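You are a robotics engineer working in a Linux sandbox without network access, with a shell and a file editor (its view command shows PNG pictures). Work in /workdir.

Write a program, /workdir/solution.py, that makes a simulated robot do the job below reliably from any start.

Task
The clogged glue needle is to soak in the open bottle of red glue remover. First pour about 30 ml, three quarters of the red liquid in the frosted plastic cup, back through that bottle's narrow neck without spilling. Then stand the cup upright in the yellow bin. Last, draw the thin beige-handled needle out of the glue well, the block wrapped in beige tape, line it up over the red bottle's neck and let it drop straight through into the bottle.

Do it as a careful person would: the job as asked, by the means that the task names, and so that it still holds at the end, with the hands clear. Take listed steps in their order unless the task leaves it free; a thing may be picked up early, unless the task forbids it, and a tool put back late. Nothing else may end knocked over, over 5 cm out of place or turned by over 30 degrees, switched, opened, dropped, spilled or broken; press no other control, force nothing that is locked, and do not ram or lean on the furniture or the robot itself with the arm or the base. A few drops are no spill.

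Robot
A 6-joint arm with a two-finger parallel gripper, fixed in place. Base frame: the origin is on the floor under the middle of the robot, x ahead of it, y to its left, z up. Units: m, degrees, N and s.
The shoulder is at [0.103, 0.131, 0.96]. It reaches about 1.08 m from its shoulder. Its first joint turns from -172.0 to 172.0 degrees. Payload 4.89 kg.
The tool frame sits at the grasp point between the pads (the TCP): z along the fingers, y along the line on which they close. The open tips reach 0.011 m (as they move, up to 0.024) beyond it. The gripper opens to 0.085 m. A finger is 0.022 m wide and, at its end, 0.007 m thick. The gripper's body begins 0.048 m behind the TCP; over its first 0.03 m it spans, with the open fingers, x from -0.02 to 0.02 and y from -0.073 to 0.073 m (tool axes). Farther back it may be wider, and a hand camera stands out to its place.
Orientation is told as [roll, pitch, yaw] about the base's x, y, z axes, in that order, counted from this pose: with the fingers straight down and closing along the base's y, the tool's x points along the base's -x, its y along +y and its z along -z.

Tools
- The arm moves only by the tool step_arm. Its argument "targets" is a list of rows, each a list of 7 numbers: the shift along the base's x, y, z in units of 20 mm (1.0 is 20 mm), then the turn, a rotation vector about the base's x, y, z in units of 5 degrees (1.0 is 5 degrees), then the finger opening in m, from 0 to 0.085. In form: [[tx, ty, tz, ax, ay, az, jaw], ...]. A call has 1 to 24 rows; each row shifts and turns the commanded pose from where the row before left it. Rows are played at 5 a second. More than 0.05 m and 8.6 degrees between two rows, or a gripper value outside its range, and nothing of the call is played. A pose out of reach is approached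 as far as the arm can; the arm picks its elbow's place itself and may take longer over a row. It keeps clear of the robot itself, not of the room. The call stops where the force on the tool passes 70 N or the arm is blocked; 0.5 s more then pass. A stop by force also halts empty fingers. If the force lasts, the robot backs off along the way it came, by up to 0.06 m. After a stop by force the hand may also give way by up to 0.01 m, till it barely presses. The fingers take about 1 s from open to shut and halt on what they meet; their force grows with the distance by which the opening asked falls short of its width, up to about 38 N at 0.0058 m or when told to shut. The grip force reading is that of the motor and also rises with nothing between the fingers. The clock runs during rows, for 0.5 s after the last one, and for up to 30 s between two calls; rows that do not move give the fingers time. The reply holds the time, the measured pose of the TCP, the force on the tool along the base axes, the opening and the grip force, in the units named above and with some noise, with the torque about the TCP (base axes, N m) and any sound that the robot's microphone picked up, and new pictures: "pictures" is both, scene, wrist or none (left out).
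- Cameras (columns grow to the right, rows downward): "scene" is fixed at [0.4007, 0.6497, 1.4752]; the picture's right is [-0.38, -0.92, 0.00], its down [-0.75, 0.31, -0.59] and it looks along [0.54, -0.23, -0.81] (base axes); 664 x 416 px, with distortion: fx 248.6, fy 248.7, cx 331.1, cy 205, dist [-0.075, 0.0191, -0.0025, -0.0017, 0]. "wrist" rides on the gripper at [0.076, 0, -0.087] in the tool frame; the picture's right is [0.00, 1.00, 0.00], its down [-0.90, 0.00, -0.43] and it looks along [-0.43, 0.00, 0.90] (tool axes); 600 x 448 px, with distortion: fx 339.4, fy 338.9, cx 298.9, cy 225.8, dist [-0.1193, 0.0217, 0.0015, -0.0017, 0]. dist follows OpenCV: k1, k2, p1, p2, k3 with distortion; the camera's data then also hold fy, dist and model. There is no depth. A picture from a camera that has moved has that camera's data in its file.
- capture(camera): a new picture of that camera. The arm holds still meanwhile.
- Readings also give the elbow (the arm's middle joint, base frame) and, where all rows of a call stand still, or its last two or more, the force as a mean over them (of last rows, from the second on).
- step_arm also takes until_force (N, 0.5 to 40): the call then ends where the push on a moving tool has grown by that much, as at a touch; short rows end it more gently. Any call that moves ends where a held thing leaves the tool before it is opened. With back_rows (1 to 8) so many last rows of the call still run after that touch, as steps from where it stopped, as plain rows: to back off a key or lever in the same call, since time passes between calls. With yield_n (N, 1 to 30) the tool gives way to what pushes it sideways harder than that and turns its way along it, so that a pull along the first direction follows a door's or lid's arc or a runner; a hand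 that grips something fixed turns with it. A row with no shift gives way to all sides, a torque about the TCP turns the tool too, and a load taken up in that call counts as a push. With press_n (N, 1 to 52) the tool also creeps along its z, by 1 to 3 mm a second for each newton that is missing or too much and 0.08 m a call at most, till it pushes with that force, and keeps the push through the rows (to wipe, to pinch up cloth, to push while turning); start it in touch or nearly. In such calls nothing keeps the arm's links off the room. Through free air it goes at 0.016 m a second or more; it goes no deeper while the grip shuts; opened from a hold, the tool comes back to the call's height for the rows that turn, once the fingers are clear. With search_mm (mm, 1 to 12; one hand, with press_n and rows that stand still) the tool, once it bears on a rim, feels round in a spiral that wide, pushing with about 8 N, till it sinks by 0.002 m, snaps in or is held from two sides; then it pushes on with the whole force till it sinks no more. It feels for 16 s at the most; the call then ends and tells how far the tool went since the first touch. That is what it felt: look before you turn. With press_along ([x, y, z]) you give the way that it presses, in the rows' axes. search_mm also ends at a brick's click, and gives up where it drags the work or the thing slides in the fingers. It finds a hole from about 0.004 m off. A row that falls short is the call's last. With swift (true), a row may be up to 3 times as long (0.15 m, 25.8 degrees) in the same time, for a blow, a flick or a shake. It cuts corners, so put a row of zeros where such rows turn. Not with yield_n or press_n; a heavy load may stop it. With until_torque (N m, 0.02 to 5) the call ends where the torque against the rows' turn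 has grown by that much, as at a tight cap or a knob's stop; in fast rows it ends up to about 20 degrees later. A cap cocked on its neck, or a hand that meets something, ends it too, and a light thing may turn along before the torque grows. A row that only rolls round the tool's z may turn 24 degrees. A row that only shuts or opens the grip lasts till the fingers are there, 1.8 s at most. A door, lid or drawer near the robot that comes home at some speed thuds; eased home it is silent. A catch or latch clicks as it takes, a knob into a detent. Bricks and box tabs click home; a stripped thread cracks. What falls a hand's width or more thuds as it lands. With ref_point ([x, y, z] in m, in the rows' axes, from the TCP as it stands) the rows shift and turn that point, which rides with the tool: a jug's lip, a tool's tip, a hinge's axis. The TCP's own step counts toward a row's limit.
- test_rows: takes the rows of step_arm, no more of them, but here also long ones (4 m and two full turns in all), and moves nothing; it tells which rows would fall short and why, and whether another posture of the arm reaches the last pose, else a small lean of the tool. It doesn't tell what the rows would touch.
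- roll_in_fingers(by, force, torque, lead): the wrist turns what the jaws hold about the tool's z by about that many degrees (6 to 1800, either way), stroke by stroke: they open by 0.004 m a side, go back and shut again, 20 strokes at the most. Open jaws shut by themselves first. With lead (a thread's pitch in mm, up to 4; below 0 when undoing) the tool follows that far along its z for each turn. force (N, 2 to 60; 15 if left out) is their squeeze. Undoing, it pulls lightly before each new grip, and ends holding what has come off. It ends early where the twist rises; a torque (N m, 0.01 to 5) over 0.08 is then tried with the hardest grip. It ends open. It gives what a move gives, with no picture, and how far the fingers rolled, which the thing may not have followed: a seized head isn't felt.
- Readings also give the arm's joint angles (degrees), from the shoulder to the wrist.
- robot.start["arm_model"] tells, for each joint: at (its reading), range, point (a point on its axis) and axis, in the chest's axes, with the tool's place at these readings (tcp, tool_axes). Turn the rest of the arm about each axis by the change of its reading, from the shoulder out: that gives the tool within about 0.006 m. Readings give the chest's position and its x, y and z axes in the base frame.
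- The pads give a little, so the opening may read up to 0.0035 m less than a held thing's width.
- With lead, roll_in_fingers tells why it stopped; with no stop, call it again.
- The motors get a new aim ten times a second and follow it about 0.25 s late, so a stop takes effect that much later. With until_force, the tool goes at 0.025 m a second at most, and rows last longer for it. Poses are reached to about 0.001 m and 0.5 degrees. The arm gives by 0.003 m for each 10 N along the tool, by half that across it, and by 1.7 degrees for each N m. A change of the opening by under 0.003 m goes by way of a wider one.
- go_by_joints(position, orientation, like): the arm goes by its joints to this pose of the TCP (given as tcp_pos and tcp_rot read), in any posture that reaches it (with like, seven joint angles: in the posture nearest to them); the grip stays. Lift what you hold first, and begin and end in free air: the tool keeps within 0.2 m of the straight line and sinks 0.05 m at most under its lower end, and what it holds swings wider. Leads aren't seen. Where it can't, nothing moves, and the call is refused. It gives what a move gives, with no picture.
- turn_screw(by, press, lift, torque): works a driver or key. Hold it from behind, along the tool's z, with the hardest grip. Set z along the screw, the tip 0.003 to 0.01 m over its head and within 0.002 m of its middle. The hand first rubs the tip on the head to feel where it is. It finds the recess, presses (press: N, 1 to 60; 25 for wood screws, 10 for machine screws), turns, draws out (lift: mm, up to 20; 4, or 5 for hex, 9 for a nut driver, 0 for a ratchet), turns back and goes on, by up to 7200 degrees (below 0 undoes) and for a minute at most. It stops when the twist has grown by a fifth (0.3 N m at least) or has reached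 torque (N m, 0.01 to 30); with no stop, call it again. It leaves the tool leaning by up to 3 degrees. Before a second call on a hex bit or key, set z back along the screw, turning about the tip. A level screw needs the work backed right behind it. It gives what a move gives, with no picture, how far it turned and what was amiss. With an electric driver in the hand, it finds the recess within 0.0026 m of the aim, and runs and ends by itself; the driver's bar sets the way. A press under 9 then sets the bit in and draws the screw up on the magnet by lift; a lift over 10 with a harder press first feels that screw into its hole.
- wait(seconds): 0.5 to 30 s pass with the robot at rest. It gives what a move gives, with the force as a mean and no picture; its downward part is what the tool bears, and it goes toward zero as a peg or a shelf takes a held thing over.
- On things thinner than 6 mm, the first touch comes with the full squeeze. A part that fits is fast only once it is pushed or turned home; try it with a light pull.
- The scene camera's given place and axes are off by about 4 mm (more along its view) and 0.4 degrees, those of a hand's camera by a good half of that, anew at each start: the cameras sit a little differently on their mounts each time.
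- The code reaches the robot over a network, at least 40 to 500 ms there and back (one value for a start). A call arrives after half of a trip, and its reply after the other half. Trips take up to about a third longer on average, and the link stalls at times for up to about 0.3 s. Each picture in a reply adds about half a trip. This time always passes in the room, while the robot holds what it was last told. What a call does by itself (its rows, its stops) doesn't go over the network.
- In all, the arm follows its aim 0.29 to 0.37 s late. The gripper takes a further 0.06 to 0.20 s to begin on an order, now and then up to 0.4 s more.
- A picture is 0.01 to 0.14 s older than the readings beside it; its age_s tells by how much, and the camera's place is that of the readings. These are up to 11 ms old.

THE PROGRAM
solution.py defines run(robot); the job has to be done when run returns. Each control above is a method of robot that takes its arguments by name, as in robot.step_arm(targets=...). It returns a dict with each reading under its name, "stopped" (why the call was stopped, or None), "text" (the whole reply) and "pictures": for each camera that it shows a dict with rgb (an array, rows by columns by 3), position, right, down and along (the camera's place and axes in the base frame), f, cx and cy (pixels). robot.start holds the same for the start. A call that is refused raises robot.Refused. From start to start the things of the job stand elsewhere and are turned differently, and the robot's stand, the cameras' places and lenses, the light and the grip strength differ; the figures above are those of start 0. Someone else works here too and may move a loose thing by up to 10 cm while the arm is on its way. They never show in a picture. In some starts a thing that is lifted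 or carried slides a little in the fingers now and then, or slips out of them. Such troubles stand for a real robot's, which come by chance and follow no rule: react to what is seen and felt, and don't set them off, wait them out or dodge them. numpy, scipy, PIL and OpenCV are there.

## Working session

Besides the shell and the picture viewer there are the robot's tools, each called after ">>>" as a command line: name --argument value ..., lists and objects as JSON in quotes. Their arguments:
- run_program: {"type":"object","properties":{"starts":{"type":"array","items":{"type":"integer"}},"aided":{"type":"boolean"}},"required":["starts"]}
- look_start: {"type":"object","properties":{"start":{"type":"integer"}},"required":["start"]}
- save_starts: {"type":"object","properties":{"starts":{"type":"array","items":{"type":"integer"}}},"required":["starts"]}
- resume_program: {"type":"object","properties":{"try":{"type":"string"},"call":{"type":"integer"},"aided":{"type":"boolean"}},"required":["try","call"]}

Start 0 reads:
clock: 0.0
tcp_pos: [0.5278, -0.0109, 1.1687]
tcp_rot: [0.0, 0.0, 0.1]
force: [-0.4, -0.4, -0.3]
wrist_torque: [-0.01, 0.0, -0.03]
gripper_width: 0.0853
gripper_force: 0.0
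joint angles: [-18.0, -5.8, 0.0, 91.7, 85.9, 90.0, -18.1]
elbow: [0.0203, 0.019, 1.3816]
chest position: [0.0, 0.0, 0.9599]
chest axes: [[1.0, 0.0004, 0.0], [-0.0004, 1.0, 0.0], [0.0, 0.0, 1.0]]
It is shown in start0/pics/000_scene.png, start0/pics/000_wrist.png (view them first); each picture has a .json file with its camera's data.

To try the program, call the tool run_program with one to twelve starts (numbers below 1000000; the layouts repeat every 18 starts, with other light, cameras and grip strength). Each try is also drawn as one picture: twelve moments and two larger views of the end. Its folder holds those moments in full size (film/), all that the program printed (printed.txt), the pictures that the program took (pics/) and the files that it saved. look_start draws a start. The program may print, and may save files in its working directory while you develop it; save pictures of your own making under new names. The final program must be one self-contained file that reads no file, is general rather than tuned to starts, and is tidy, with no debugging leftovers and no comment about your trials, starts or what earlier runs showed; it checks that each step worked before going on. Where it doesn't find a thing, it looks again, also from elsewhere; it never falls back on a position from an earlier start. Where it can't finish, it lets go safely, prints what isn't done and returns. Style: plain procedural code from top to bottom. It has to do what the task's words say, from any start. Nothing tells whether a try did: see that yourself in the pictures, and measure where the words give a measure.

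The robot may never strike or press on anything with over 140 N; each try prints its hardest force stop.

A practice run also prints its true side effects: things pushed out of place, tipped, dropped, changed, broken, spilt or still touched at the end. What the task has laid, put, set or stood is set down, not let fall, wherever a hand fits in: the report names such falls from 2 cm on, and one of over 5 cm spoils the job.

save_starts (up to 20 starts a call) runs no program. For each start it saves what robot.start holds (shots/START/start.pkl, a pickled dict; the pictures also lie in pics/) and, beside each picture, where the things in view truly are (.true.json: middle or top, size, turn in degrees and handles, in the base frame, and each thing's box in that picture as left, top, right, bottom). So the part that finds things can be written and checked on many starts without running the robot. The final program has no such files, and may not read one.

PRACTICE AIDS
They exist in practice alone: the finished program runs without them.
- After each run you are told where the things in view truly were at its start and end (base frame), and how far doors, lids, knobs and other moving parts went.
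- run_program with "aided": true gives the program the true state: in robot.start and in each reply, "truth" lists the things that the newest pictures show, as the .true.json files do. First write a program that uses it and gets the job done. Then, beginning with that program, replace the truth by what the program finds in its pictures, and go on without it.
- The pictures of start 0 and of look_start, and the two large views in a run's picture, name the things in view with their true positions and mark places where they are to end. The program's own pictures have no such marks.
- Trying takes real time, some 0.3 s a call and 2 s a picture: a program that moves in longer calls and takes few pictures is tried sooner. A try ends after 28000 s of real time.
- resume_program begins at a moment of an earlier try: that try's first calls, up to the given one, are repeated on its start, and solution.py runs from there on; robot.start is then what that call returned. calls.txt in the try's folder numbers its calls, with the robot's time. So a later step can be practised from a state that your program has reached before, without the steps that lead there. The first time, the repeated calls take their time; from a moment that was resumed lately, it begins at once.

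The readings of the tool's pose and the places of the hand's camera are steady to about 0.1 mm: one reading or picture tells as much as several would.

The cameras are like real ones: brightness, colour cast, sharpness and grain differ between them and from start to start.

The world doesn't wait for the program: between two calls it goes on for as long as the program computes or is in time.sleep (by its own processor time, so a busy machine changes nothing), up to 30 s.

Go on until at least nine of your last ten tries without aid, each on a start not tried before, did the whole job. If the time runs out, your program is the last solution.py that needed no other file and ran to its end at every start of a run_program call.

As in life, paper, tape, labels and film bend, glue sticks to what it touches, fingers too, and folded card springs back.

```bash
cd /workdir; ls -laR . | head -50; cat start0/pics/*.json
```

```text
.:
total 16
drwxr-xr-x  4 agent agent 4096 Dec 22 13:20 .
drwxr-xr-x 22 root  root  4096 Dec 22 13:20 ..
drwxr-xr-x  2 agent agent 4096 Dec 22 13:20 pics
drwxr-xr-x  3 agent agent 4096 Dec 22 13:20 start0

./pics:
total 8
drwxr-xr-x 2 agent agent 4096 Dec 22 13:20 .
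drwxr-xr-x 4 agent agent 4096 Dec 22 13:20 ..

./start0:
total 12
drwxr-xr-x 3 agent agent 4096 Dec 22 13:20 .
drwxr-xr-x 4 agent agent 4096 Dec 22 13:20 ..
drwxr-xr-x 2 agent agent 4096 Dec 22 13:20 pics

./start0/pics:
total 708
drwxr-xr-x 2 agent agent   4096 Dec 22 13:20 .
drwxr-xr-x 3 agent agent   4096 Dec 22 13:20 ..
-rw-r--r-- 1 agent agent    278 Jan  1  1970 000_scene.json
-rw-r--r-- 1 agent agent 346958 Jan  1  1970 000_scene.png
-rw-r--r-- 1 agent agent    275 Jan  1  1970 000_wrist.json
-rw-r--r-- 1 agent agent 359500 Jan  1  1970 000_wrist.png
{"position": [0.4007, 0.6497, 1.4752], "right": [-0.3845, -0.9231, 0.0], "down": [-0.7454, 0.3105, -0.5899], "along": [0.5445, -0.2268, -0.8075], "f": 248.6, "cx": 331.1, "cy": 205.0, "fy": 248.7, "dist": [-0.075, 0.0191, -0.0025, -0.0017, 0], "model": "radial", "age_s": 0.041}{"position": [0.4518, -0.0114, 1.2557], "right": [-0.0006, 1.0, 0.0019], "down": [0.9024, -0.0003, 0.4308], "along": [0.4308, 0.002, -0.9024], "f": 339.4, "cx": 298.9, "cy": 225.8, "fy": 338.9, "dist": [-0.1193, 0.0217, 0.0015, -0.0017, 0], "model": "radial", "age_s": 0.029}
```

View /workdir/start0/pics/000_scene.png

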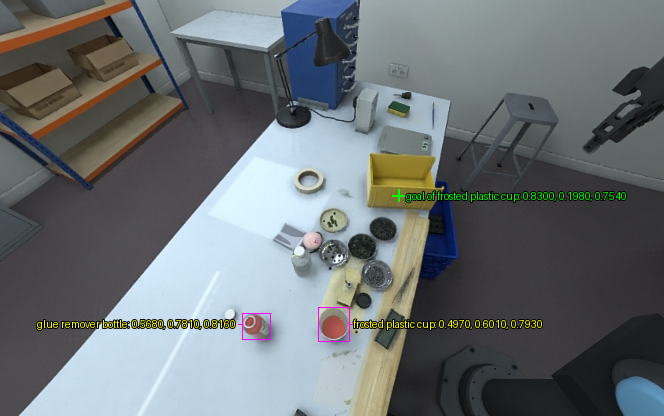

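View /workdir/start0/pics/000_wrist.png

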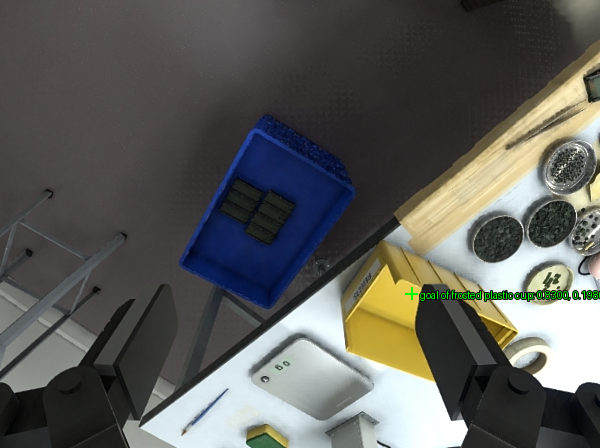

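>>> save_starts --starts '[0,1,2,3,4,5,6,7,8,9,10,11,12,13,14,15,16,17]'

```text
shots/0: start.pkl, pics/000_scene.true.json, pics/000_wrist.true.json
shots/1: start.pkl, pics/000_scene.true.json, pics/000_wrist.true.json
shots/2: start.pkl, pics/000_scene.true.json, pics/000_wrist.true.json
shots/3: start.pkl, pics/000_scene.true.json, pics/000_wrist.true.json
shots/4: start.pkl, pics/000_scene.true.json, pics/000_wrist.true.json
shots/5: start.pkl, pics/000_scene.true.json, pics/000_wrist.true.json
shots/6: start.pkl, pics/000_scene.true.json, pics/000_wrist.true.json
shots/7: start.pkl, pics/000_scene.true.json, pics/000_wrist.true.json
shots/8: start.pkl, pics/000_scene.true.json, pics/000_wrist.true.json
shots/9: start.pkl, pics/000_scene.true.json, pics/000_wrist.true.json
shots/10: start.pkl, pics/000_scene.true.json, pics/000_wrist.true.json
shots/11: start.pkl, pics/000_scene.true.json, pics/000_wrist.true.json
shots/12: start.pkl, pics/000_scene.true.json, pics/000_wrist.true.json
shots/13: start.pkl, pics/000_scene.true.json, pics/000_wrist.true.json
shots/14: start.pkl, pics/000_scene.true.json, pics/000_wrist.true.json
shots/15: start.pkl, pics/000_scene.true.json, pics/000_wrist.true.json
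shots/16: start.pkl, pics/000_scene.true.json, pics/000_wrist.true.json
shots/17: start.pkl, pics/000_scene.true.json, pics/000_wrist.true.json
```

>>> look_start --start 1

```text
clock: 0.0
tcp_pos: [0.1387, 0.4561, 1.2019]
tcp_rot: [0.0, 0.0, 0.0]
force: [0.1, -1.0, -1.4]
wrist_torque: [0.04, -0.01, -0.02]
gripper_width: 0.0851
gripper_force: 0.0
joint angles: [63.4, -5.9, 0.0, 87.0, 81.0, 90.0, 63.4]
elbow: [0.0344, -0.0349, 1.3846]
chest position: [0.0, 0.0002, 0.9601]
chest axes: [[1.0, 0.0, 0.0], [0.0, 1.0, 0.0], [0.0, 0.0, 1.0]]
pictures: runs/002_start1/pics/000_scene.png, runs/002_start1/pics/000_wrist.png
```

```bash
cd /workdir; cat shots/0/pics/*.true.json; ls shots/0/pics; python3 -c "
import pickle
d=pickle.load(open('shots/0/start.pkl','rb'))
for k,v in d.items():
    if k!='pictures': print(k,v)
for k,v in d['pictures'].items():
    print(k,{a:(b if a!='rgb' else b.shape) for a,b in v.items()})
"; nproc; free -g; python3 -V; pip list 2>/dev/null
```

```text
{"time_s": 0.0, "things": [{"name": "frosted plastic cup", "centre": [0.497, 0.601, 0.793], "size": [0.075, 0.073, 0.086], "yaw": -27.0, "tilt": 0, "foot_top_z": [0.75, 0.836], "box": [318, 307, 349, 341]}, {"name": "glue remover bottle", "centre": [0.568, 0.781, 0.816], "size": [0.047, 0.047, 0.133], "yaw": -6.0, "tilt": 0, "foot_top_z": [0.75, 0.883], "box": [242, 313, 270, 339]}, {"name": "reject bin", "top": [0.83, 0.198, 0.754], "size": [0.136, 0.221], "yaw": -26.0}]}{"time_s": 0.0, "things": [{"name": "frosted plastic cup", "centre": [0.497, 0.601, 0.793], "size": [0.075, 0.073, 0.086], "yaw": -27.0, "tilt": 0, "foot_top_z": [0.75, 0.836]}, {"name": "glue remover bottle", "centre": [0.568, 0.781, 0.816], "size": [0.047, 0.047, 0.133], "yaw": -6.0, "tilt": 0, "foot_top_z": [0.75, 0.883]}, {"name":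 "reject bin", "top": [0.83, 0.198, 0.754], "size": [0.136, 0.221], "yaw": -26.0}]}000_scene.json
000_scene.png
000_scene.true.json
000_wrist.json
000_wrist.png
000_wrist.true.json
stopped None
text clock: 0.0
tcp_pos: [0.5278, -0.0109, 1.1687]
tcp_rot: [0.0, 0.0, 0.1]
force: [-0.4, -0.4, -0.3]
wrist_torque: [-0.01, 0.0, -0.03]
gripper_width: 0.0853
gripper_force: 0.0
joint angles: [-18.0, -5.8, 0.0, 91.7, 85.9, 90.0, -18.1]
elbow: [0.0203, 0.019, 1.3816]
chest position: [0.0, 0.0, 0.9599]
chest axes: [[1.0, 0.0004, 0.0], [-0.0004, 1.0, 0.0], [0.0, 0.0, 1.0]]
clock 0.0
tcp_pos [0.5278, -0.0109, 1.1687]
tcp_rot [0.0, 0.0, 0.1]
force [-0.4, -0.4, -0.3]
wrist_torque [-0.01, 0.0, -0.03]
gripper_width 0.0853
gripper_force 0.0
joint angles [-18.0, -5.8, 0.0, 91.7, 85.9, 90.0, -18.1]
elbow [0.0203, 0.019, 1.3816]
chest position [0.0, 0.0, 0.9599]
chest axes [[1.0, 0.0004, 0.0], [-0.0004, 1.0, 0.0], [0.0, 0.0, 1.0]]
arm_model {'at': [-17.99, -5.79, 0.0, 91.71, 85.95, 90.02, -18.05], 'range': [[-170.0, 170.0], [-95.0, 112.0], [0.0, 0.0], [2.0, 164.0], [-66.0, 273.0], [-170.0, 170.0], [-175.0, 175.0]], 'point': [[0.06, 0.0, 0.0], [0.1026, 0.1313, 0.0], [0.1026, 0.1313, 0.0], [0.0214, 0.0199, 0.4228], [0.3933, -0.1009, 0.4507], [0.4325, 0.0199, 0.4507], [0.5277, -0.011, 0.3508]], 'axis': [[0.0, 0.0, 1.0], [0.3089, 0.9511, 0.0], [0.0, 0.0, 0.0], [0.3089, 0.9511, 0.0], [-0.3089, -0.9511, 0.0], [-0.9511, 0.3089, -0.0005], [0.0003, -0.0005, -1.0]], 'slides': [False, False, False, False, False, False, False], 'tcp': [0.5277, -0.0111, 0.2087], 'tool_axes': [[-1.0, -0.0011, -0.0003], [-0.0011, 1.0, -0.0005], [0.0003, -0.0005, -1.0]]}
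scene {'position': array([0.4007, 0.6497, 1.4752]), 'right': array([-0.3845, -0.9231,  0.    ]), 'down': array([-0.7454,  0.3105, -0.5899]), 'along': array([ 0.5445, -0.2268, -0.8075]), 'f': 248.6, 'cx': 331.1, 'cy': 205.0, 'fy': 248.7, 'dist': array([-0.075 ,  0.0191, -0.0025, -0.0017,  0.    ]), 'model': 'radial', 'age_s': 0.041, 'rgb': (416, 664, 3)}
wrist {'position': array([ 0.4518, -0.0114,  1.2557]), 'right': array([-6.0e-04,  1.0e+00,  1.9e-03]), 'down': array([ 9.024e-01, -3.000e-04,  4.308e-01]), 'along': array([ 0.4308,  0.002 , -0.9024]), 'f': 339.4, 'cx': 298.9, 'cy': 225.8, 'fy': 338.9, 'dist': array([-0.1193,  0.0217,  0.0015, -0.0017,  0.    ]), 'model': 'radial', 'age_s': 0.029, 'rgb': (448, 600, 3)}
2
               total        used        free      shared  buff/cache   available
Mem:               3           0           3           0           0           3
Swap:              0           0           0
Python 3.13.15
```

View /workdir/runs/002_start1/pics/000_scene.png

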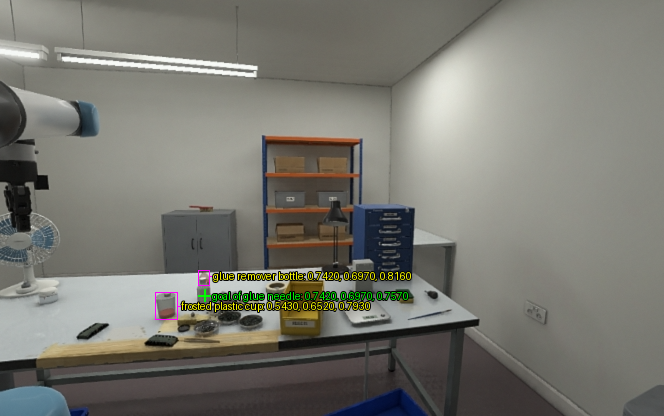

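View /workdir/runs/002_start1/pics/000_wrist.png

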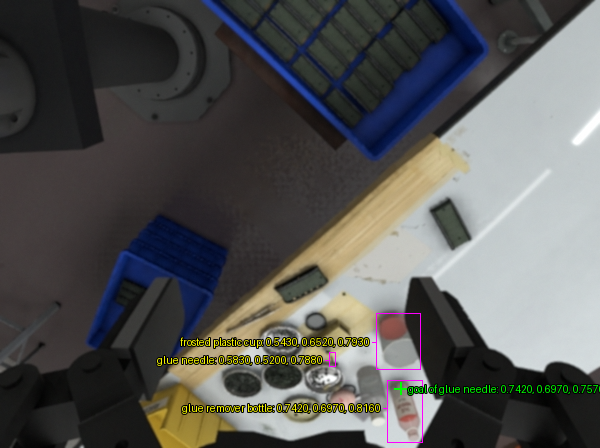

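```bash
cd /workdir; cat > survey.py <<'E'
import pickle, json, numpy as np, cv2
from scipy.spatial.transform import Rotation as R
np.set_printoptions(precision=3,suppress=True,linewidth=200)
ims=[];ws=[]
for s in range(18):
    d=pickle.load(open(f'shots/{s}/start.pkl','rb'))
    sc=d['pictures']['scene'];w=d['pictures']['wrist']
    Rt=R.from_euler('xyz',d['tcp_rot'],degrees=True).as_matrix()@np.diag([-1,1,-1])
    print(s,'tcp',d['tcp_pos'],d['tcp_rot'],'chest',d['chest position'],d['joint angles'])
    print('   scene',sc['position'],sc['along'],sc['f'],sc['rgb'].shape,sc.get('model'),sc.get('dist'))
    print('   wrist',Rt.T@(w['position']-d['tcp_pos']),Rt.T@w['along'],Rt.T@w['right'],w['f'],w['rgb'].shape,w.get('model'),w.get('dist'))
    th={}
    for c in('scene','wrist'):
        for t in json.load(open(f'shots/{s}/pics/000_{c}.true.json'))['things']: th[t['name']]=t
    for t in th.values(): print('     ',{k:v for k,v in t.items() if k!='box'})
    ims.append(cv2.resize(sc['rgb'],(664,416)));ws.append(cv2.resize(w['rgb'],(600,448)))
for n,L in(('sc',ims),('wr',ws)):
  for k in range(2):
    M=np.vstack([np.hstack(L[k*9+i*3:k*9+i*3+3]) for i in range(3)])
    cv2.imwrite(f'pics/{n}{k}.png',M[...,::-1])
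E
python3 survey.py; python3 -c "import cv2,scipy,numpy;print(cv2.__version__,scipy.__version__,numpy.__version__)"
```

```text
0 tcp [0.5278, -0.0109, 1.1687] [0.0, 0.0, 0.1] chest [0.0, 0.0, 0.9599] [-18.0, -5.8, 0.0, 91.7, 85.9, 90.0, -18.1]
   scene [0.401 0.65  1.475] [ 0.544 -0.227 -0.807] 248.6 (416, 664, 3) radial [-0.075  0.019 -0.003 -0.002  0.   ]
   wrist [ 0.076 -0.    -0.087] [-0.431  0.001  0.902] [-0.001  1.    -0.002] 339.4 (448, 600, 3) radial [-0.119  0.022  0.002 -0.002  0.   ]
      {'name': 'frosted plastic cup', 'centre': [0.497, 0.601, 0.793], 'size': [0.075, 0.073, 0.086], 'yaw': -27.0, 'tilt': 0, 'foot_top_z': [0.75, 0.836]}
      {'name': 'glue remover bottle', 'centre': [0.568, 0.781, 0.816], 'size': [0.047, 0.047, 0.133], 'yaw': -6.0, 'tilt': 0, 'foot_top_z': [0.75, 0.883]}
      {'name': 'reject bin', 'top': [0.83, 0.198, 0.754], 'size': [0.136, 0.221], 'yaw': -26.0}
1 tcp [0.1387, 0.4561, 1.2019] [0.0, 0.0, 0.0] chest [0.0, 0.0002, 0.9601] [63.4, -5.9, 0.0, 87.0, 81.0, 90.0, 63.4]
   scene [ 0.051 -0.499  1.316] [ 0.823  0.559 -0.1  ] 278.1 (416, 664, 3) radial [-0.075  0.019 -0.003 -0.002  0.   ]
   wrist [ 0.076 -0.    -0.087] [-0.431  0.001  0.902] [ 0.001  1.    -0.   ] 339.4 (448, 600, 3) radial [-0.119  0.022  0.002 -0.002  0.   ]
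      {'name': 'frosted plastic cup', 'centre': [0.543, 0.652, 0.793], 'size': [0.075, 0.073, 0.086], 'yaw': 138.0, 'tilt': 0, 'foot_top_z': [0.75, 0.836]}
      {'name': 'glue remover bottle', 'centre': [0.742, 0.697, 0.816], 'size': [0.047, 0.047, 0.133], 'yaw': -67.0, 'tilt': 0, 'foot_top_z': [0.75, 0.883]}
      {'name': 'glue needle', 'centre': [0.583, 0.52, 0.788], 'size': [0.004, 0.004, 0.068], 'yaw': -44.0, 'tilt': 15, 'foot_top_z': [0.754, 0.821]}
2 tcp [0.4141, 0.3007, 1.2079] [0.0, 0.0, 0.0] chest [-0.0, -0.0001, 0.9601] [23.5, -5.6, 0.0, 85.7, 80.2, 90.0, 23.5]
   scene [ 0.4   -0.649  1.476] [ 0.104  0.883 -0.458] 333.5 (416, 664, 3) radial [-0.075  0.019 -0.003 -0.002  0.   ]
   wrist [ 0.075  0.001 -0.087] [-0.43   0.001  0.903] [-0.001  1.    -0.001] 339.4 (448, 600, 3) radial [-0.119  0.022  0.002 -0.002  0.   ]
      {'name': 'frosted plastic cup', 'centre': [0.42, 0.758, 0.793], 'size': [0.075, 0.073, 0.086], 'yaw': -1.0, 'tilt': 0, 'foot_top_z': [0.75, 0.836]}
      {'name': 'glue remover bottle', 'centre': [0.327, 0.582, 0.816], 'size': [0.047, 0.047, 0.133], 'yaw': -80.0, 'tilt': 0, 'foot_top_z': [0.75, 0.883]}
      {'name': 'reject bin', 'top': [0.775, 0.16, 0.754], 'size': [0.136, 0.221], 'yaw': -68.0}
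      {'name': 'glue needle', 'centre': [0.512, 0.52, 0.788], 'size': [0.004, 0.004, 0.068], 'yaw': -44.0, 'tilt': 15, 'foot_top_z': [0.754, 0.821]}
3 tcp [0.3556, 0.3071, 1.1821] [0.0, 0.0, 0.0] chest [-0.0001, 0.0, 0.9599] [27.8, -11.5, 0.0, 94.5, 83.0, 90.0, 27.8]
   scene [ 0.22  -0.499  1.476] [-0.254  0.907 -0.335] 248.6 (416, 664, 3) radial [-0.075  0.019 -0.003 -0.002  0.   ]
   wrist [ 0.075  0.    -0.087] [-0.43   0.001  0.903] [ 0.002  1.    -0.   ] 339.4 (448, 600, 3) radial [-0.119  0.022  0.002 -0.002  0.   ]
      {'name': 'frosted plastic cup', 'centre': [0.366, 0.604, 0.793], 'size': [0.075, 0.073, 0.086], 'yaw': 112.0, 'tilt': 0, 'foot_top_z': [0.75, 0.836]}
      {'name': 'glue remover bottle', 'centre': [0.344, 0.834, 0.816], 'size': [0.047, 0.047, 0.133], 'yaw': -163.0, 'tilt': 0, 'foot_top_z': [0.75, 0.883]}
      {'name': 'reject bin', 'top': [0.907, 0.219, 0.754], 'size': [0.136, 0.221], 'yaw': -37.0}
      {'name': 'glue needle', 'centre': [0.512, 0.52, 0.788], 'size': [0.004, 0.004, 0.068], 'yaw': -44.0, 'tilt': 15, 'foot_top_z': [0.754, 0.821]}
      {'name': 'tweezer arm', 'centre': [0.446, 0.364, 0.757], 'handles': [[0.441, 0.369, 0.757]], 'moves': 'turns', 'axis': [0.0, 0.0, -1.0], 'pivot': [0.478, 0.322, 0.757], 'now': -0.0, 'shut_open': [0.0, 6.0]}
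      {'name': 'steel tweezers', 'centre': [0.453, 0.367, 0.757], 'size': [0.14, 0.008, 0.009], 'yaw': 123.0, 'tilt': 0, 'foot_top_z': [0.753, 0.762]}
      {'name': 'tank hull', 'centre': [0.366, 0.462, 0.762], 'size': [0.1, 0.041, 0.018], 'yaw': -58.0, 'tilt': 0, 'foot_top_z': [0.753, 0.771]}
4 tcp [0.486, 0.0429, 1.2237] [0.0, 0.0, 0.1] chest [-0.0003, 0.0, 0.9598] [-12.5, -10.2, 0.0, 87.3, 77.1, 90.0, -12.5]
   scene [ 0.4   -0.649  1.316] [ 0.22   0.974 -0.051] 284.8 (416, 664, 3) radial [-0.075  0.019 -0.003 -0.002  0.   ]
   wrist [ 0.076  0.    -0.087] [-0.43  -0.     0.903] [-0.001  1.     0.   ] 339.4 (448, 600, 3) radial [-0.119  0.022  0.002 -0.002  0.   ]
      {'name': 'frosted plastic cup', 'centre': [0.394, 0.763, 0.793], 'size': [0.075, 0.073, 0.086], 'yaw': 0.0, 'tilt': 0, 'foot_top_z': [0.75, 0.836]}
      {'name': 'glue remover bottle', 'centre': [0.57, 0.74, 0.816], 'size': [0.047, 0.047, 0.133], 'yaw': -131.0, 'tilt': 0, 'foot_top_z': [0.75, 0.883]}
      {'name': 'reject bin', 'top': [0.843, 0.258, 0.754], 'size': [0.136, 0.221], 'yaw': -23.0}
      {'name': 'glue needle', 'centre': [0.512, 0.52, 0.788], 'size': [0.004, 0.004, 0.068], 'yaw': -44.0, 'tilt': 15, 'foot_top_z': [0.754, 0.821]}
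5 tcp [0.0713, 0.4805, 1.1633] [0.0, 0.0, 0.0] chest [0.0, 0.0002, 0.9599] [72.4, -4.0, 0.0, 90.9, 86.9, 90.0, 72.4]
   scene [ 0.4   -0.499  1.316] [-0.349  0.865 -0.36 ] 284.6 (416, 664, 3) radial [-0.075  0.019 -0.003 -0.002  0.   ]
   wrist [ 0.076 -0.001 -0.087] [-0.43  -0.     0.903] [-0.001  1.     0.   ] 339.4 (448, 600, 3) radial [-0.119  0.022  0.002 -0.002  0.   ]
      {'name': 'frosted plastic cup', 'centre': [0.293, 0.813, 0.793], 'size': [0.075, 0.073, 0.086], 'yaw': 26.0, 'tilt': 0, 'foot_top_z': [0.75, 0.836]}
      {'name': 'glue remover bottle', 'centre': [0.25, 0.602, 0.816], 'size': [0.047, 0.047, 0.133], 'yaw': 139.0, 'tilt': 0, 'foot_top_z': [0.75, 0.883]}
      {'name': 'glue needle', 'centre': [0.441, 0.52, 0.788], 'size': [0.004, 0.004, 0.068], 'yaw': -44.0, 'tilt': 15, 'foot_top_z': [0.754, 0.821]}
6 tcp [0.4294, 0.3189, 1.1875] [0.0, 0.0, 0.0] chest [0.0001, -0.0001, 0.9599] [24.9, -2.7, 0.0, 86.1, 83.4, 90.0, 24.8]
   scene [0.051 0.5   1.475] [ 0.617  0.39  -0.683] 267.5 (416, 664, 3) radial [-0.075  0.019 -0.003 -0.002  0.   ]
   wrist [ 0.076  0.    -0.087] [-0.431  0.001  0.902] [ 0.001  1.    -0.001] 339.4 (448, 600, 3) radial [-0.119  0.022  0.002 -0.002  0.   ]
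      {'name': 'frosted plastic cup', 'centre': [0.334, 0.687, 0.793], 'size': [0.075, 0.073, 0.086], 'yaw': -87.0, 'tilt': 0, 'foot_top_z': [0.75, 0.836]}
      {'name': 'glue remover bottle', 'centre': [0.465, 0.677, 0.816], 'size': [0.047, 0.047, 0.133], 'yaw': -77.0, 'tilt': 0, 'foot_top_z': [0.75, 0.883]}
      {'name': 'reject bin', 'top': [0.728, 0.245, 0.756], 'size': [0.136, 0.221], 'yaw': -55.0}
      {'name': 'glue needle', 'centre': [0.512, 0.591, 0.788], 'size': [0.004, 0.004, 0.068], 'yaw': -44.0, 'tilt': 15, 'foot_top_z': [0.754, 0.821]}
      {'name': 'steel tweezers', 'centre': [0.453, 0.438, 0.757], 'size': [0.14, 0.008, 0.009], 'yaw': 123.0, 'tilt': 0, 'foot_top_z': [0.753, 0.762]}
      {'name': 'tweezer arm', 'centre': [0.446, 0.435, 0.757], 'handles': [[0.441, 0.44, 0.757]], 'moves': 'turns', 'axis': [0.0, 0.0, -1.0], 'pivot': [0.478, 0.392, 0.757], 'now': -0.0, 'shut_open': [0.0, 6.0]}
7 tcp [0.009, 0.5774, 1.1357] [0.0, 0.0, 0.0] chest [0.0002, -0.0001, 0.9599] [81.7, 9.7, 0.0, 80.5, 90.2, 90.0, 81.6]
   scene [ 0.22  -0.649  1.316] [ 0.24   0.852 -0.465] 382.0 (416, 664, 3) radial [-0.075  0.019 -0.003 -0.002  0.   ]
   wrist [ 0.076 -0.    -0.087] [-0.432  0.001  0.902] [-0.     1.    -0.001] 339.4 (448, 600, 3) radial [-0.119  0.022  0.002 -0.002  0.   ]
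      {'name': 'frosted plastic cup', 'centre': [0.387, 0.627, 0.793], 'size': [0.075, 0.073, 0.086], 'yaw': 104.0, 'tilt': 0, 'foot_top_z': [0.75, 0.836]}
      {'name': 'glue remover bottle', 'centre': [0.538, 0.86, 0.816], 'size': [0.047, 0.047, 0.133], 'yaw': 27.0, 'tilt': 0, 'foot_top_z': [0.75, 0.883]}
8 tcp [0.4801, 0.3679, 1.1617] [0.0, 0.0, 0.0] chest [-0.0002, -0.0, 0.96] [27.3, 6.9, 0.0, 79.9, 86.8, 90.0, 27.3]
   scene [0.051 0.5   1.475] [ 0.688  0.17  -0.706] 370.8 (416, 664, 3) radial [-0.075  0.019 -0.003 -0.002  0.   ]
   wrist [ 0.075  0.    -0.087] [-0.431  0.     0.902] [0.001 1.    0.   ] 339.4 (448, 600, 3) radial [-0.119  0.022  0.002 -0.002  0.   ]
      {'name': 'frosted plastic cup', 'centre': [0.324, 0.764, 0.793], 'size': [0.075, 0.073, 0.086], 'yaw': 63.0, 'tilt': 0, 'foot_top_z': [0.75, 0.836]}
      {'name': 'glue remover bottle', 'centre': [0.45, 0.774, 0.816], 'size': [0.047, 0.047, 0.133], 'yaw': -147.0, 'tilt': 0, 'foot_top_z': [0.75, 0.883]}
      {'name': 'reject bin', 'top': [0.742, 0.119, 0.754], 'size': [0.136, 0.221], 'yaw': -139.0}
      {'name': 'glue needle', 'centre': [0.476, 0.485, 0.788], 'size': [0.004, 0.004, 0.068], 'yaw': -44.0, 'tilt': 15, 'foot_top_z': [0.754, 0.821]}
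      {'name': 'lid', 'centre': [0.583, 0.582, 0.868], 'size': [0.028, 0.028, 0.016], 'yaw': 115.0, 'tilt': 0, 'foot_top_z': [0.86, 0.876]}
      {'name': 'hook dish', 'centre': [0.476, 0.388, 0.757], 'size': [0.092, 0.091, 0.015], 'yaw': -45.0, 'tilt': 0, 'foot_top_z': [0.75, 0.765]}
      {'name': 'steel tweezers', 'centre': [0.417, 0.332, 0.757], 'size': [0.14, 0.008, 0.009], 'yaw': 123.0, 'tilt': 0, 'foot_top_z': [0.753, 0.762]}
      {'name': 'tweezer arm', 'centre': [0.41, 0.329, 0.757], 'handles': [[0.405, 0.334, 0.757]], 'moves': 'turns', 'axis': [0.0, 0.0, -1.0], 'pivot': [0.442, 0.287, 0.757], 'now': -0.0, 'shut_open': [0.0, 6.0]}
      {'name': 'plate dish', 'centre': [0.575, 0.387, 0.757], 'size': [0.092, 0.091, 0.015], 'yaw': -45.0, 'tilt': 0, 'foot_top_z': [0.75, 0.765]}
      {'name': 'taped glue well', 'centre': [0.479, 0.479, 0.769], 'size': [0.111, 0.058, 0.039], 'yaw': -45.0, 'tilt': 0, 'foot_top_z': [0.75, 0.789]}
      {'name': 'black dipping cap', 'centre': [0.424, 0.458, 0.754], 'size': [0.045, 0.045, 0.008], 'yaw': -45.0, 'tilt': 0, 'foot_top_z': [0.75, 0.758]}
      {'name': 'tank hull', 'centre': [0.331, 0.427, 0.762], 'size': [0.1, 0.041, 0.018], 'yaw': -58.0, 'tilt': 0, 'foot_top_z': [0.753, 0.771]}
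      {'name': 'hatch dish', 'centre': [0.605, 0.294, 0.757], 'size': [0.092, 0.091, 0.015], 'yaw': -45.0, 'tilt': 0, 'foot_top_z': [0.75, 0.765]}
      {'name': 'glue bottle', 'centre': [0.583, 0.582, 0.811], 'size': [0.055, 0.055, 0.123], 'yaw': 115.0, 'tilt': 0, 'foot_top_z': [0.75, 0.873]}
      {'name': 'wheel dish', 'centre': [0.591, 0.48, 0.757], 'size': [0.092, 0.091, 0.015], 'yaw': -45.0, 'tilt': 0, 'foot_top_z': [0.75, 0.765]}
      {'name': 'spare wheel', 'centre': [0.552, 0.507, 0.751], 'size': [0.009, 0.009, 0.002], 'yaw': -45.0, 'tilt': 0, 'foot_top_z': [0.75, 0.752]}
9 tcp [0.403, 0.3896, 1.2022] [0.0, 0.0, 0.0] chest [0.0, 0.0001, 0.9599] [33.6, 1.9, 0.0, 79.4, 81.3, 90.0, 33.6]
   scene [0.051 0.5   1.475] [ 0.709  0.249 -0.66 ] 351.7 (416, 664, 3) radial [-0.075  0.019 -0.003 -0.002  0.   ]
   wrist [ 0.076  0.    -0.087] [-0.429  0.     0.903] [ 0.001  1.    -0.   ] 339.4 (448, 600, 3) radial [-0.119  0.022  0.002 -0.002  0.   ]
      {'name': 'frosted plastic cup', 'centre': [0.331, 0.827, 0.793], 'size': [0.075, 0.073, 0.086], 'yaw': -167.0, 'tilt': 0, 'foot_top_z': [0.75, 0.836]}
      {'name': 'glue remover bottle', 'centre': [0.381, 0.935, 0.816], 'size': [0.047, 0.047, 0.133], 'yaw': -106.0, 'tilt': 0, 'foot_top_z': [0.75, 0.883]}
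      {'name': 'glue needle', 'centre': [0.476, 0.556, 0.788], 'size': [0.004, 0.004, 0.068], 'yaw': -44.0, 'tilt': 15, 'foot_top_z': [0.754, 0.821]}
      {'name': 'tweezer arm', 'centre': [0.41, 0.4, 0.757], 'handles': [[0.405, 0.405, 0.757]], 'moves': 'turns', 'axis': [0.0, 0.0, -1.0], 'pivot': [0.442, 0.357, 0.757], 'now': -0.0, 'shut_open': [0.0, 6.0]}
      {'name': 'steel tweezers', 'centre': [0.417, 0.403, 0.757], 'size': [0.14, 0.008, 0.009], 'yaw': 123.0, 'tilt': 0, 'foot_top_z': [0.753, 0.762]}
10 tcp [0.3994, 0.3537, 1.196] [0.0, 0.0, 0.0] chest [0.0001, -0.0, 0.9602] [30.3, -2.3, 0.0, 84.5, 82.2, 90.0, 30.3]
   scene [0.4   0.5   1.475] [ 0.253 -0.048 -0.966] 305.4 (416, 664, 3) radial [-0.075  0.019 -0.003 -0.002  0.   ]
   wrist [ 0.076  0.    -0.087] [-0.431  0.001  0.902] [-0.001  1.    -0.001] 339.4 (448, 600, 3) radial [-0.119  0.022  0.002 -0.002  0.   ]
      {'name': 'frosted plastic cup', 'centre': [0.387, 0.646, 0.793], 'size': [0.075, 0.073, 0.086], 'yaw': 70.0, 'tilt': 0, 'foot_top_z': [0.75, 0.836]}
      {'name': 'glue remover bottle', 'centre': [0.576, 0.702, 0.816], 'size': [0.047, 0.047, 0.133], 'yaw': 119.0, 'tilt': 0, 'foot_top_z': [0.75, 0.883]}
      {'name': 'glue needle', 'centre': [0.547, 0.556, 0.788], 'size': [0.004, 0.004, 0.068], 'yaw': -44.0, 'tilt': 15, 'foot_top_z': [0.754, 0.821]}
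      {'name': 'tweezer arm', 'centre': [0.481, 0.4, 0.757], 'handles': [[0.476, 0.405, 0.757]], 'moves': 'turns', 'axis': [0.0, 0.0, -1.0], 'pivot': [0.513, 0.357, 0.757], 'now': -0.0, 'shut_open': [0.0, 6.0]}
11 tcp [0.5162, 0.0788, 1.1644] [0.0, 0.0, 0.0] chest [0.0001, 0.0, 0.96] [-7.1, -6.5, 0.0, 93.0, 86.5, 90.0, -7.1]
   scene [0.051 0.5   1.475] [ 0.668 -0.003 -0.744] 311.8 (416, 664, 3) radial [-0.075  0.019 -0.003 -0.002  0.   ]
   wrist [ 0.076 -0.    -0.087] [-0.431  0.     0.903] [ 0.  1. -0.] 339.4 (448, 600, 3) radial [-0.119  0.022  0.002 -0.002  0.   ]
      {'name': 'frosted plastic cup', 'centre': [0.331, 0.691, 0.793], 'size': [0.075, 0.073, 0.086], 'yaw': 178.0, 'tilt': 0, 'foot_top_z': [0.75, 0.836]}
      {'name': 'glue remover bottle', 'centre': [0.387, 0.798, 0.816], 'size': [0.047, 0.047, 0.133], 'yaw': -140.0, 'tilt': 0, 'foot_top_z': [0.75, 0.883]}
      {'name': 'reject bin', 'top': [0.793, 0.233, 0.754], 'size': [0.136, 0.221], 'yaw': -141.0}
12 tcp [0.2626, 0.3942, 1.1605] [0.0, 0.0, 0.0] chest [-0.0002, -0.0, 0.9599] [45.2, -9.3, 0.0, 95.9, 86.6, 90.0, 45.2]
   scene [0.4   0.5   1.475] [ 0.056 -0.175 -0.983] 314.2 (416, 664, 3) radial [-0.075  0.019 -0.003 -0.002  0.   ]
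   wrist [ 0.075  0.001 -0.087] [-0.43  -0.001  0.903] [-0.001  1.     0.   ] 339.4 (448, 600, 3) radial [-0.119  0.022  0.002 -0.002  0.   ]
      {'name': 'frosted plastic cup', 'centre': [0.286, 0.633, 0.793], 'size': [0.075, 0.073, 0.086], 'yaw': -28.0, 'tilt': 0, 'foot_top_z': [0.75, 0.836]}
      {'name': 'glue remover bottle', 'centre': [0.377, 0.573, 0.816], 'size': [0.047, 0.047, 0.133], 'yaw': 50.0, 'tilt': 0, 'foot_top_z': [0.75, 0.883]}
      {'name': 'glue needle', 'centre': [0.512, 0.52, 0.788], 'size': [0.004, 0.004, 0.068], 'yaw': -44.0, 'tilt': 15, 'foot_top_z': [0.754, 0.821]}
      {'name': 'tank hull', 'centre': [0.366, 0.462, 0.762], 'size': [0.1, 0.041, 0.018], 'yaw': -58.0, 'tilt': 0, 'foot_top_z': [0.753, 0.771]}
      {'name': 'tweezer arm', 'centre': [0.446, 0.364, 0.757], 'handles': [[0.441, 0.369, 0.757]], 'moves': 'turns', 'axis': [0.0, 0.0, -1.0], 'pivot': [0.478, 0.322, 0.757], 'now': -0.0, 'shut_open': [0.0, 6.0]}
      {'name': 'steel tweezers', 'centre': [0.453, 0.367, 0.757], 'size': [0.14, 0.008, 0.009], 'yaw': 123.0, 'tilt': 0, 'foot_top_z': [0.753, 0.762]}
13 tcp [0.518, 0.067, 1.1396] [0.0, 0.0, 0.0] chest [-0.0, -0.0001, 0.9599] [-8.5, -6.6, 0.0, 96.7, 90.1, 90.0, -8.5]
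   scene [0.221 0.65  1.475] [ 0.471 -0.317 -0.823] 305.6 (416, 664, 3) radial [-0.075  0.019 -0.003 -0.002  0.   ]
   wrist [ 0.076  0.001 -0.087] [-0.429 -0.     0.903] [0.    1.    0.001] 339.4 (448, 600, 3) radial [-0.119  0.022  0.002 -0.002  0.   ]
      {'name': 'frosted plastic cup', 'centre': [0.44, 0.765, 0.793], 'size': [0.075, 0.073, 0.086], 'yaw': -175.0, 'tilt': 0, 'foot_top_z': [0.75, 0.836]}
      {'name': 'glue remover bottle', 'centre': [0.391, 0.853, 0.816], 'size': [0.047, 0.047, 0.133], 'yaw': 129.0, 'tilt': 0, 'foot_top_z': [0.75, 0.883]}
14 tcp [0.4058, 0.2945, 1.1234] [0.0, 0.0, 0.0] chest [0.0001, 0.0, 0.9601] [23.3, -7.8, 0.0, 100.1, 92.3, 90.0, 23.3]
   scene [0.221 0.5   1.475] [ 0.404  0.052 -0.913] 363.5 (416, 664, 3) radial [-0.075  0.019 -0.003 -0.002  0.   ]
   wrist [ 0.075 -0.001 -0.087] [-0.431 -0.001  0.902] [-0.     1.     0.002] 339.4 (448, 600, 3) radial [-0.119  0.022  0.002 -0.002  0.   ]
      {'name': 'frosted plastic cup', 'centre': [0.337, 0.663, 0.793], 'size': [0.075, 0.073, 0.086], 'yaw': 91.0, 'tilt': 0, 'foot_top_z': [0.75, 0.836]}
      {'name': 'glue remover bottle', 'centre': [0.407, 0.849, 0.816], 'size': [0.047, 0.047, 0.133], 'yaw': -49.0, 'tilt': 0, 'foot_top_z': [0.75, 0.883]}
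      {'name': 'reject bin', 'top': [0.836, 0.232, 0.754], 'size': [0.136, 0.221], 'yaw': -133.0}
      {'name': 'glue needle', 'centre': [0.512, 0.52, 0.788], 'size': [0.004, 0.004, 0.068], 'yaw': -44.0, 'tilt': 15, 'foot_top_z': [0.754, 0.821]}
      {'name': 'tweezer arm', 'centre': [0.446, 0.364, 0.757], 'handles': [[0.441, 0.369, 0.757]], 'moves': 'turns', 'axis': [0.0, 0.0, -1.0], 'pivot': [0.478, 0.322, 0.757], 'now': -0.0, 'shut_open': [0.0, 6.0]}
      {'name': 'steel tweezers', 'centre': [0.453, 0.367, 0.757], 'size': [0.14, 0.008, 0.009], 'yaw': 123.0, 'tilt': 0, 'foot_top_z': [0.753, 0.762]}
      {'name': 'tank hull', 'centre': [0.366, 0.462, 0.762], 'size': [0.1, 0.041, 0.018], 'yaw': -58.0, 'tilt': 0, 'foot_top_z': [0.753, 0.771]}
      {'name': 'hook dish', 'centre': [0.512, 0.424, 0.757], 'size': [0.092, 0.091, 0.015], 'yaw': -45.0, 'tilt': 0, 'foot_top_z': [0.75, 0.765]}
      {'name': 'black dipping cap', 'centre': [0.46, 0.493, 0.754], 'size': [0.045, 0.045, 0.008], 'yaw': -45.0, 'tilt': 0, 'foot_top_z': [0.75, 0.758]}
      {'name': 'hatch dish', 'centre': [0.641, 0.329, 0.757], 'size': [0.092, 0.091, 0.015], 'yaw': -45.0, 'tilt': 0, 'foot_top_z': [0.75, 0.765]}
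      {'name': 'taped glue well', 'centre': [0.514, 0.514, 0.769], 'size': [0.111, 0.058, 0.039], 'yaw': -45.0, 'tilt': 0, 'foot_top_z': [0.75, 0.789]}
      {'name': 'plate dish', 'centre': [0.611, 0.422, 0.757], 'size': [0.092, 0.091, 0.015], 'yaw': -45.0, 'tilt': 0, 'foot_top_z': [0.75, 0.765]}
15 tcp [0.3206, 0.313, 1.1187] [0.0, 0.0, 0.0] chest [0.0, 0.0, 0.9599] [31.0, -14.6, 0.0, 106.1, 91.5, 90.0, 31.0]
   scene [0.221 0.65  1.475] [ 0.667 -0.018 -0.745] 254.1 (416, 664, 3) radial [-0.075  0.019 -0.003 -0.002  0.   ]
   wrist [ 0.075 -0.001 -0.087] [-0.429 -0.001  0.903] [0.    1.    0.001] 339.4 (448, 600, 3) radial [-0.119  0.022  0.002 -0.002  0.   ]
      {'name': 'frosted plastic cup', 'centre': [0.412, 0.703, 0.793], 'size': [0.075, 0.073, 0.086], 'yaw': -29.0, 'tilt': 0, 'foot_top_z': [0.75, 0.836]}
      {'name': 'glue remover bottle', 'centre': [0.297, 0.605, 0.816], 'size': [0.047, 0.047, 0.133], 'yaw': 151.0, 'tilt': 0, 'foot_top_z': [0.75, 0.883]}
      {'name': 'reject bin', 'top': [0.835, 0.234, 0.754], 'size': [0.136, 0.221], 'yaw': 34.0}
      {'name': 'glue needle', 'centre': [0.477, 0.485, 0.788], 'size': [0.004, 0.004, 0.068], 'yaw': -44.0, 'tilt': 15, 'foot_top_z': [0.754, 0.821]}
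      {'name': 'tweezer arm', 'centre': [0.411, 0.329, 0.757], 'handles': [[0.405, 0.334, 0.757]], 'moves': 'turns', 'axis': [0.0, 0.0, -1.0], 'pivot': [0.442, 0.286, 0.757], 'now': -0.0, 'shut_open': [0.0, 6.0]}
      {'name': 'tank hull', 'centre': [0.331, 0.427, 0.762], 'size': [0.1, 0.041, 0.018], 'yaw': -58.0, 'tilt': 0, 'foot_top_z': [0.753, 0.771]}
      {'name': 'steel tweezers', 'centre': [0.417, 0.332, 0.757], 'size': [0.14, 0.008, 0.009], 'yaw': 123.0, 'tilt': 0, 'foot_top_z': [0.753, 0.762]}
      {'name': 'hook dish', 'centre': [0.477, 0.388, 0.757], 'size': [0.092, 0.091, 0.015], 'yaw': -45.0, 'tilt': 0, 'foot_top_z': [0.75, 0.765]}
      {'name': 'black dipping cap', 'centre': [0.425, 0.458, 0.754], 'size': [0.045, 0.045, 0.008], 'yaw': -45.0, 'tilt': 0, 'foot_top_z': [0.75, 0.758]}
      {'name': 'armour plate', 'centre': [0.359, 0.512, 0.751], 'size': [0.007, 0.006, 0.002], 'yaw': 5.0, 'tilt': 0, 'foot_top_z': [0.75, 0.752]}
      {'name': 'taped glue well', 'centre': [0.479, 0.479, 0.769], 'size': [0.111, 0.058, 0.039], 'yaw': -45.0, 'tilt': 0, 'foot_top_z': [0.75, 0.789]}
16 tcp [0.4796, 0.0177, 1.2143] [0.0, 0.0, 0.1] chest [0.0001, -0.0001, 0.9599] [-16.2, -11.7, 0.0, 89.9, 78.3, 90.0, -16.3]
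   scene [0.221 0.5   1.475] [ 0.531 -0.392 -0.751] 276.3 (416, 664, 3) radial [-0.075  0.019 -0.003 -0.002  0.   ]
   wrist [ 0.076 -0.001 -0.087] [-0.429 -0.001  0.903] [-0.001  1.    -0.   ] 339.4 (448, 600, 3) radial [-0.119  0.022  0.002 -0.002  0.   ]
      {'name': 'frosted plastic cup', 'centre': [0.471, 0.678, 0.793], 'size': [0.075, 0.073, 0.086], 'yaw': 176.0, 'tilt': 0, 'foot_top_z': [0.75, 0.836]}
      {'name': 'glue remover bottle', 'centre': [0.572, 0.823, 0.816], 'size': [0.047, 0.047, 0.133], 'yaw': -78.0, 'tilt': 0, 'foot_top_z': [0.75, 0.883]}
      {'name': 'reject bin', 'top': [0.93, 0.301, 0.754], 'size': [0.136, 0.221], 'yaw': -124.0}
      {'name': 'glue needle', 'centre': [0.547, 0.556, 0.788], 'size': [0.004, 0.004, 0.068], 'yaw': -44.0, 'tilt': 15, 'foot_top_z': [0.754, 0.821]}
17 tcp [0.3035, 0.3645, 1.2138] [0.0, -0.1, 0.1] chest [-0.0, 0.0001, 0.9601] [38.5, -9.1, 0.0, 87.9, 78.8, 90.0, 38.4]
   scene [0.051 0.649 1.316] [ 0.783 -0.401 -0.475] 308.0 (416, 664, 3) radial [-0.075  0.019 -0.003 -0.002  0.   ]
   wrist [ 0.075  0.    -0.087] [-0.43  -0.     0.903] [-0.001  1.    -0.   ] 339.4 (448, 600, 3) radial [-0.119  0.022  0.002 -0.002  0.   ]
      {'name': 'frosted plastic cup', 'centre': [0.523, 0.69, 0.793], 'size': [0.075, 0.073, 0.086], 'yaw': 37.0, 'tilt': 0, 'foot_top_z': [0.75, 0.836]}
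      {'name': 'glue remover bottle', 'centre': [0.507, 0.892, 0.816], 'size': [0.047, 0.047, 0.133], 'yaw': -150.0, 'tilt': 0, 'foot_top_z': [0.75, 0.883]}
      {'name': 'glue needle', 'centre': [0.547, 0.556, 0.788], 'size': [0.004, 0.004, 0.068], 'yaw': -44.0, 'tilt': 15, 'foot_top_z': [0.754, 0.821]}
4.12.0 1.16.1 2.3.5
```

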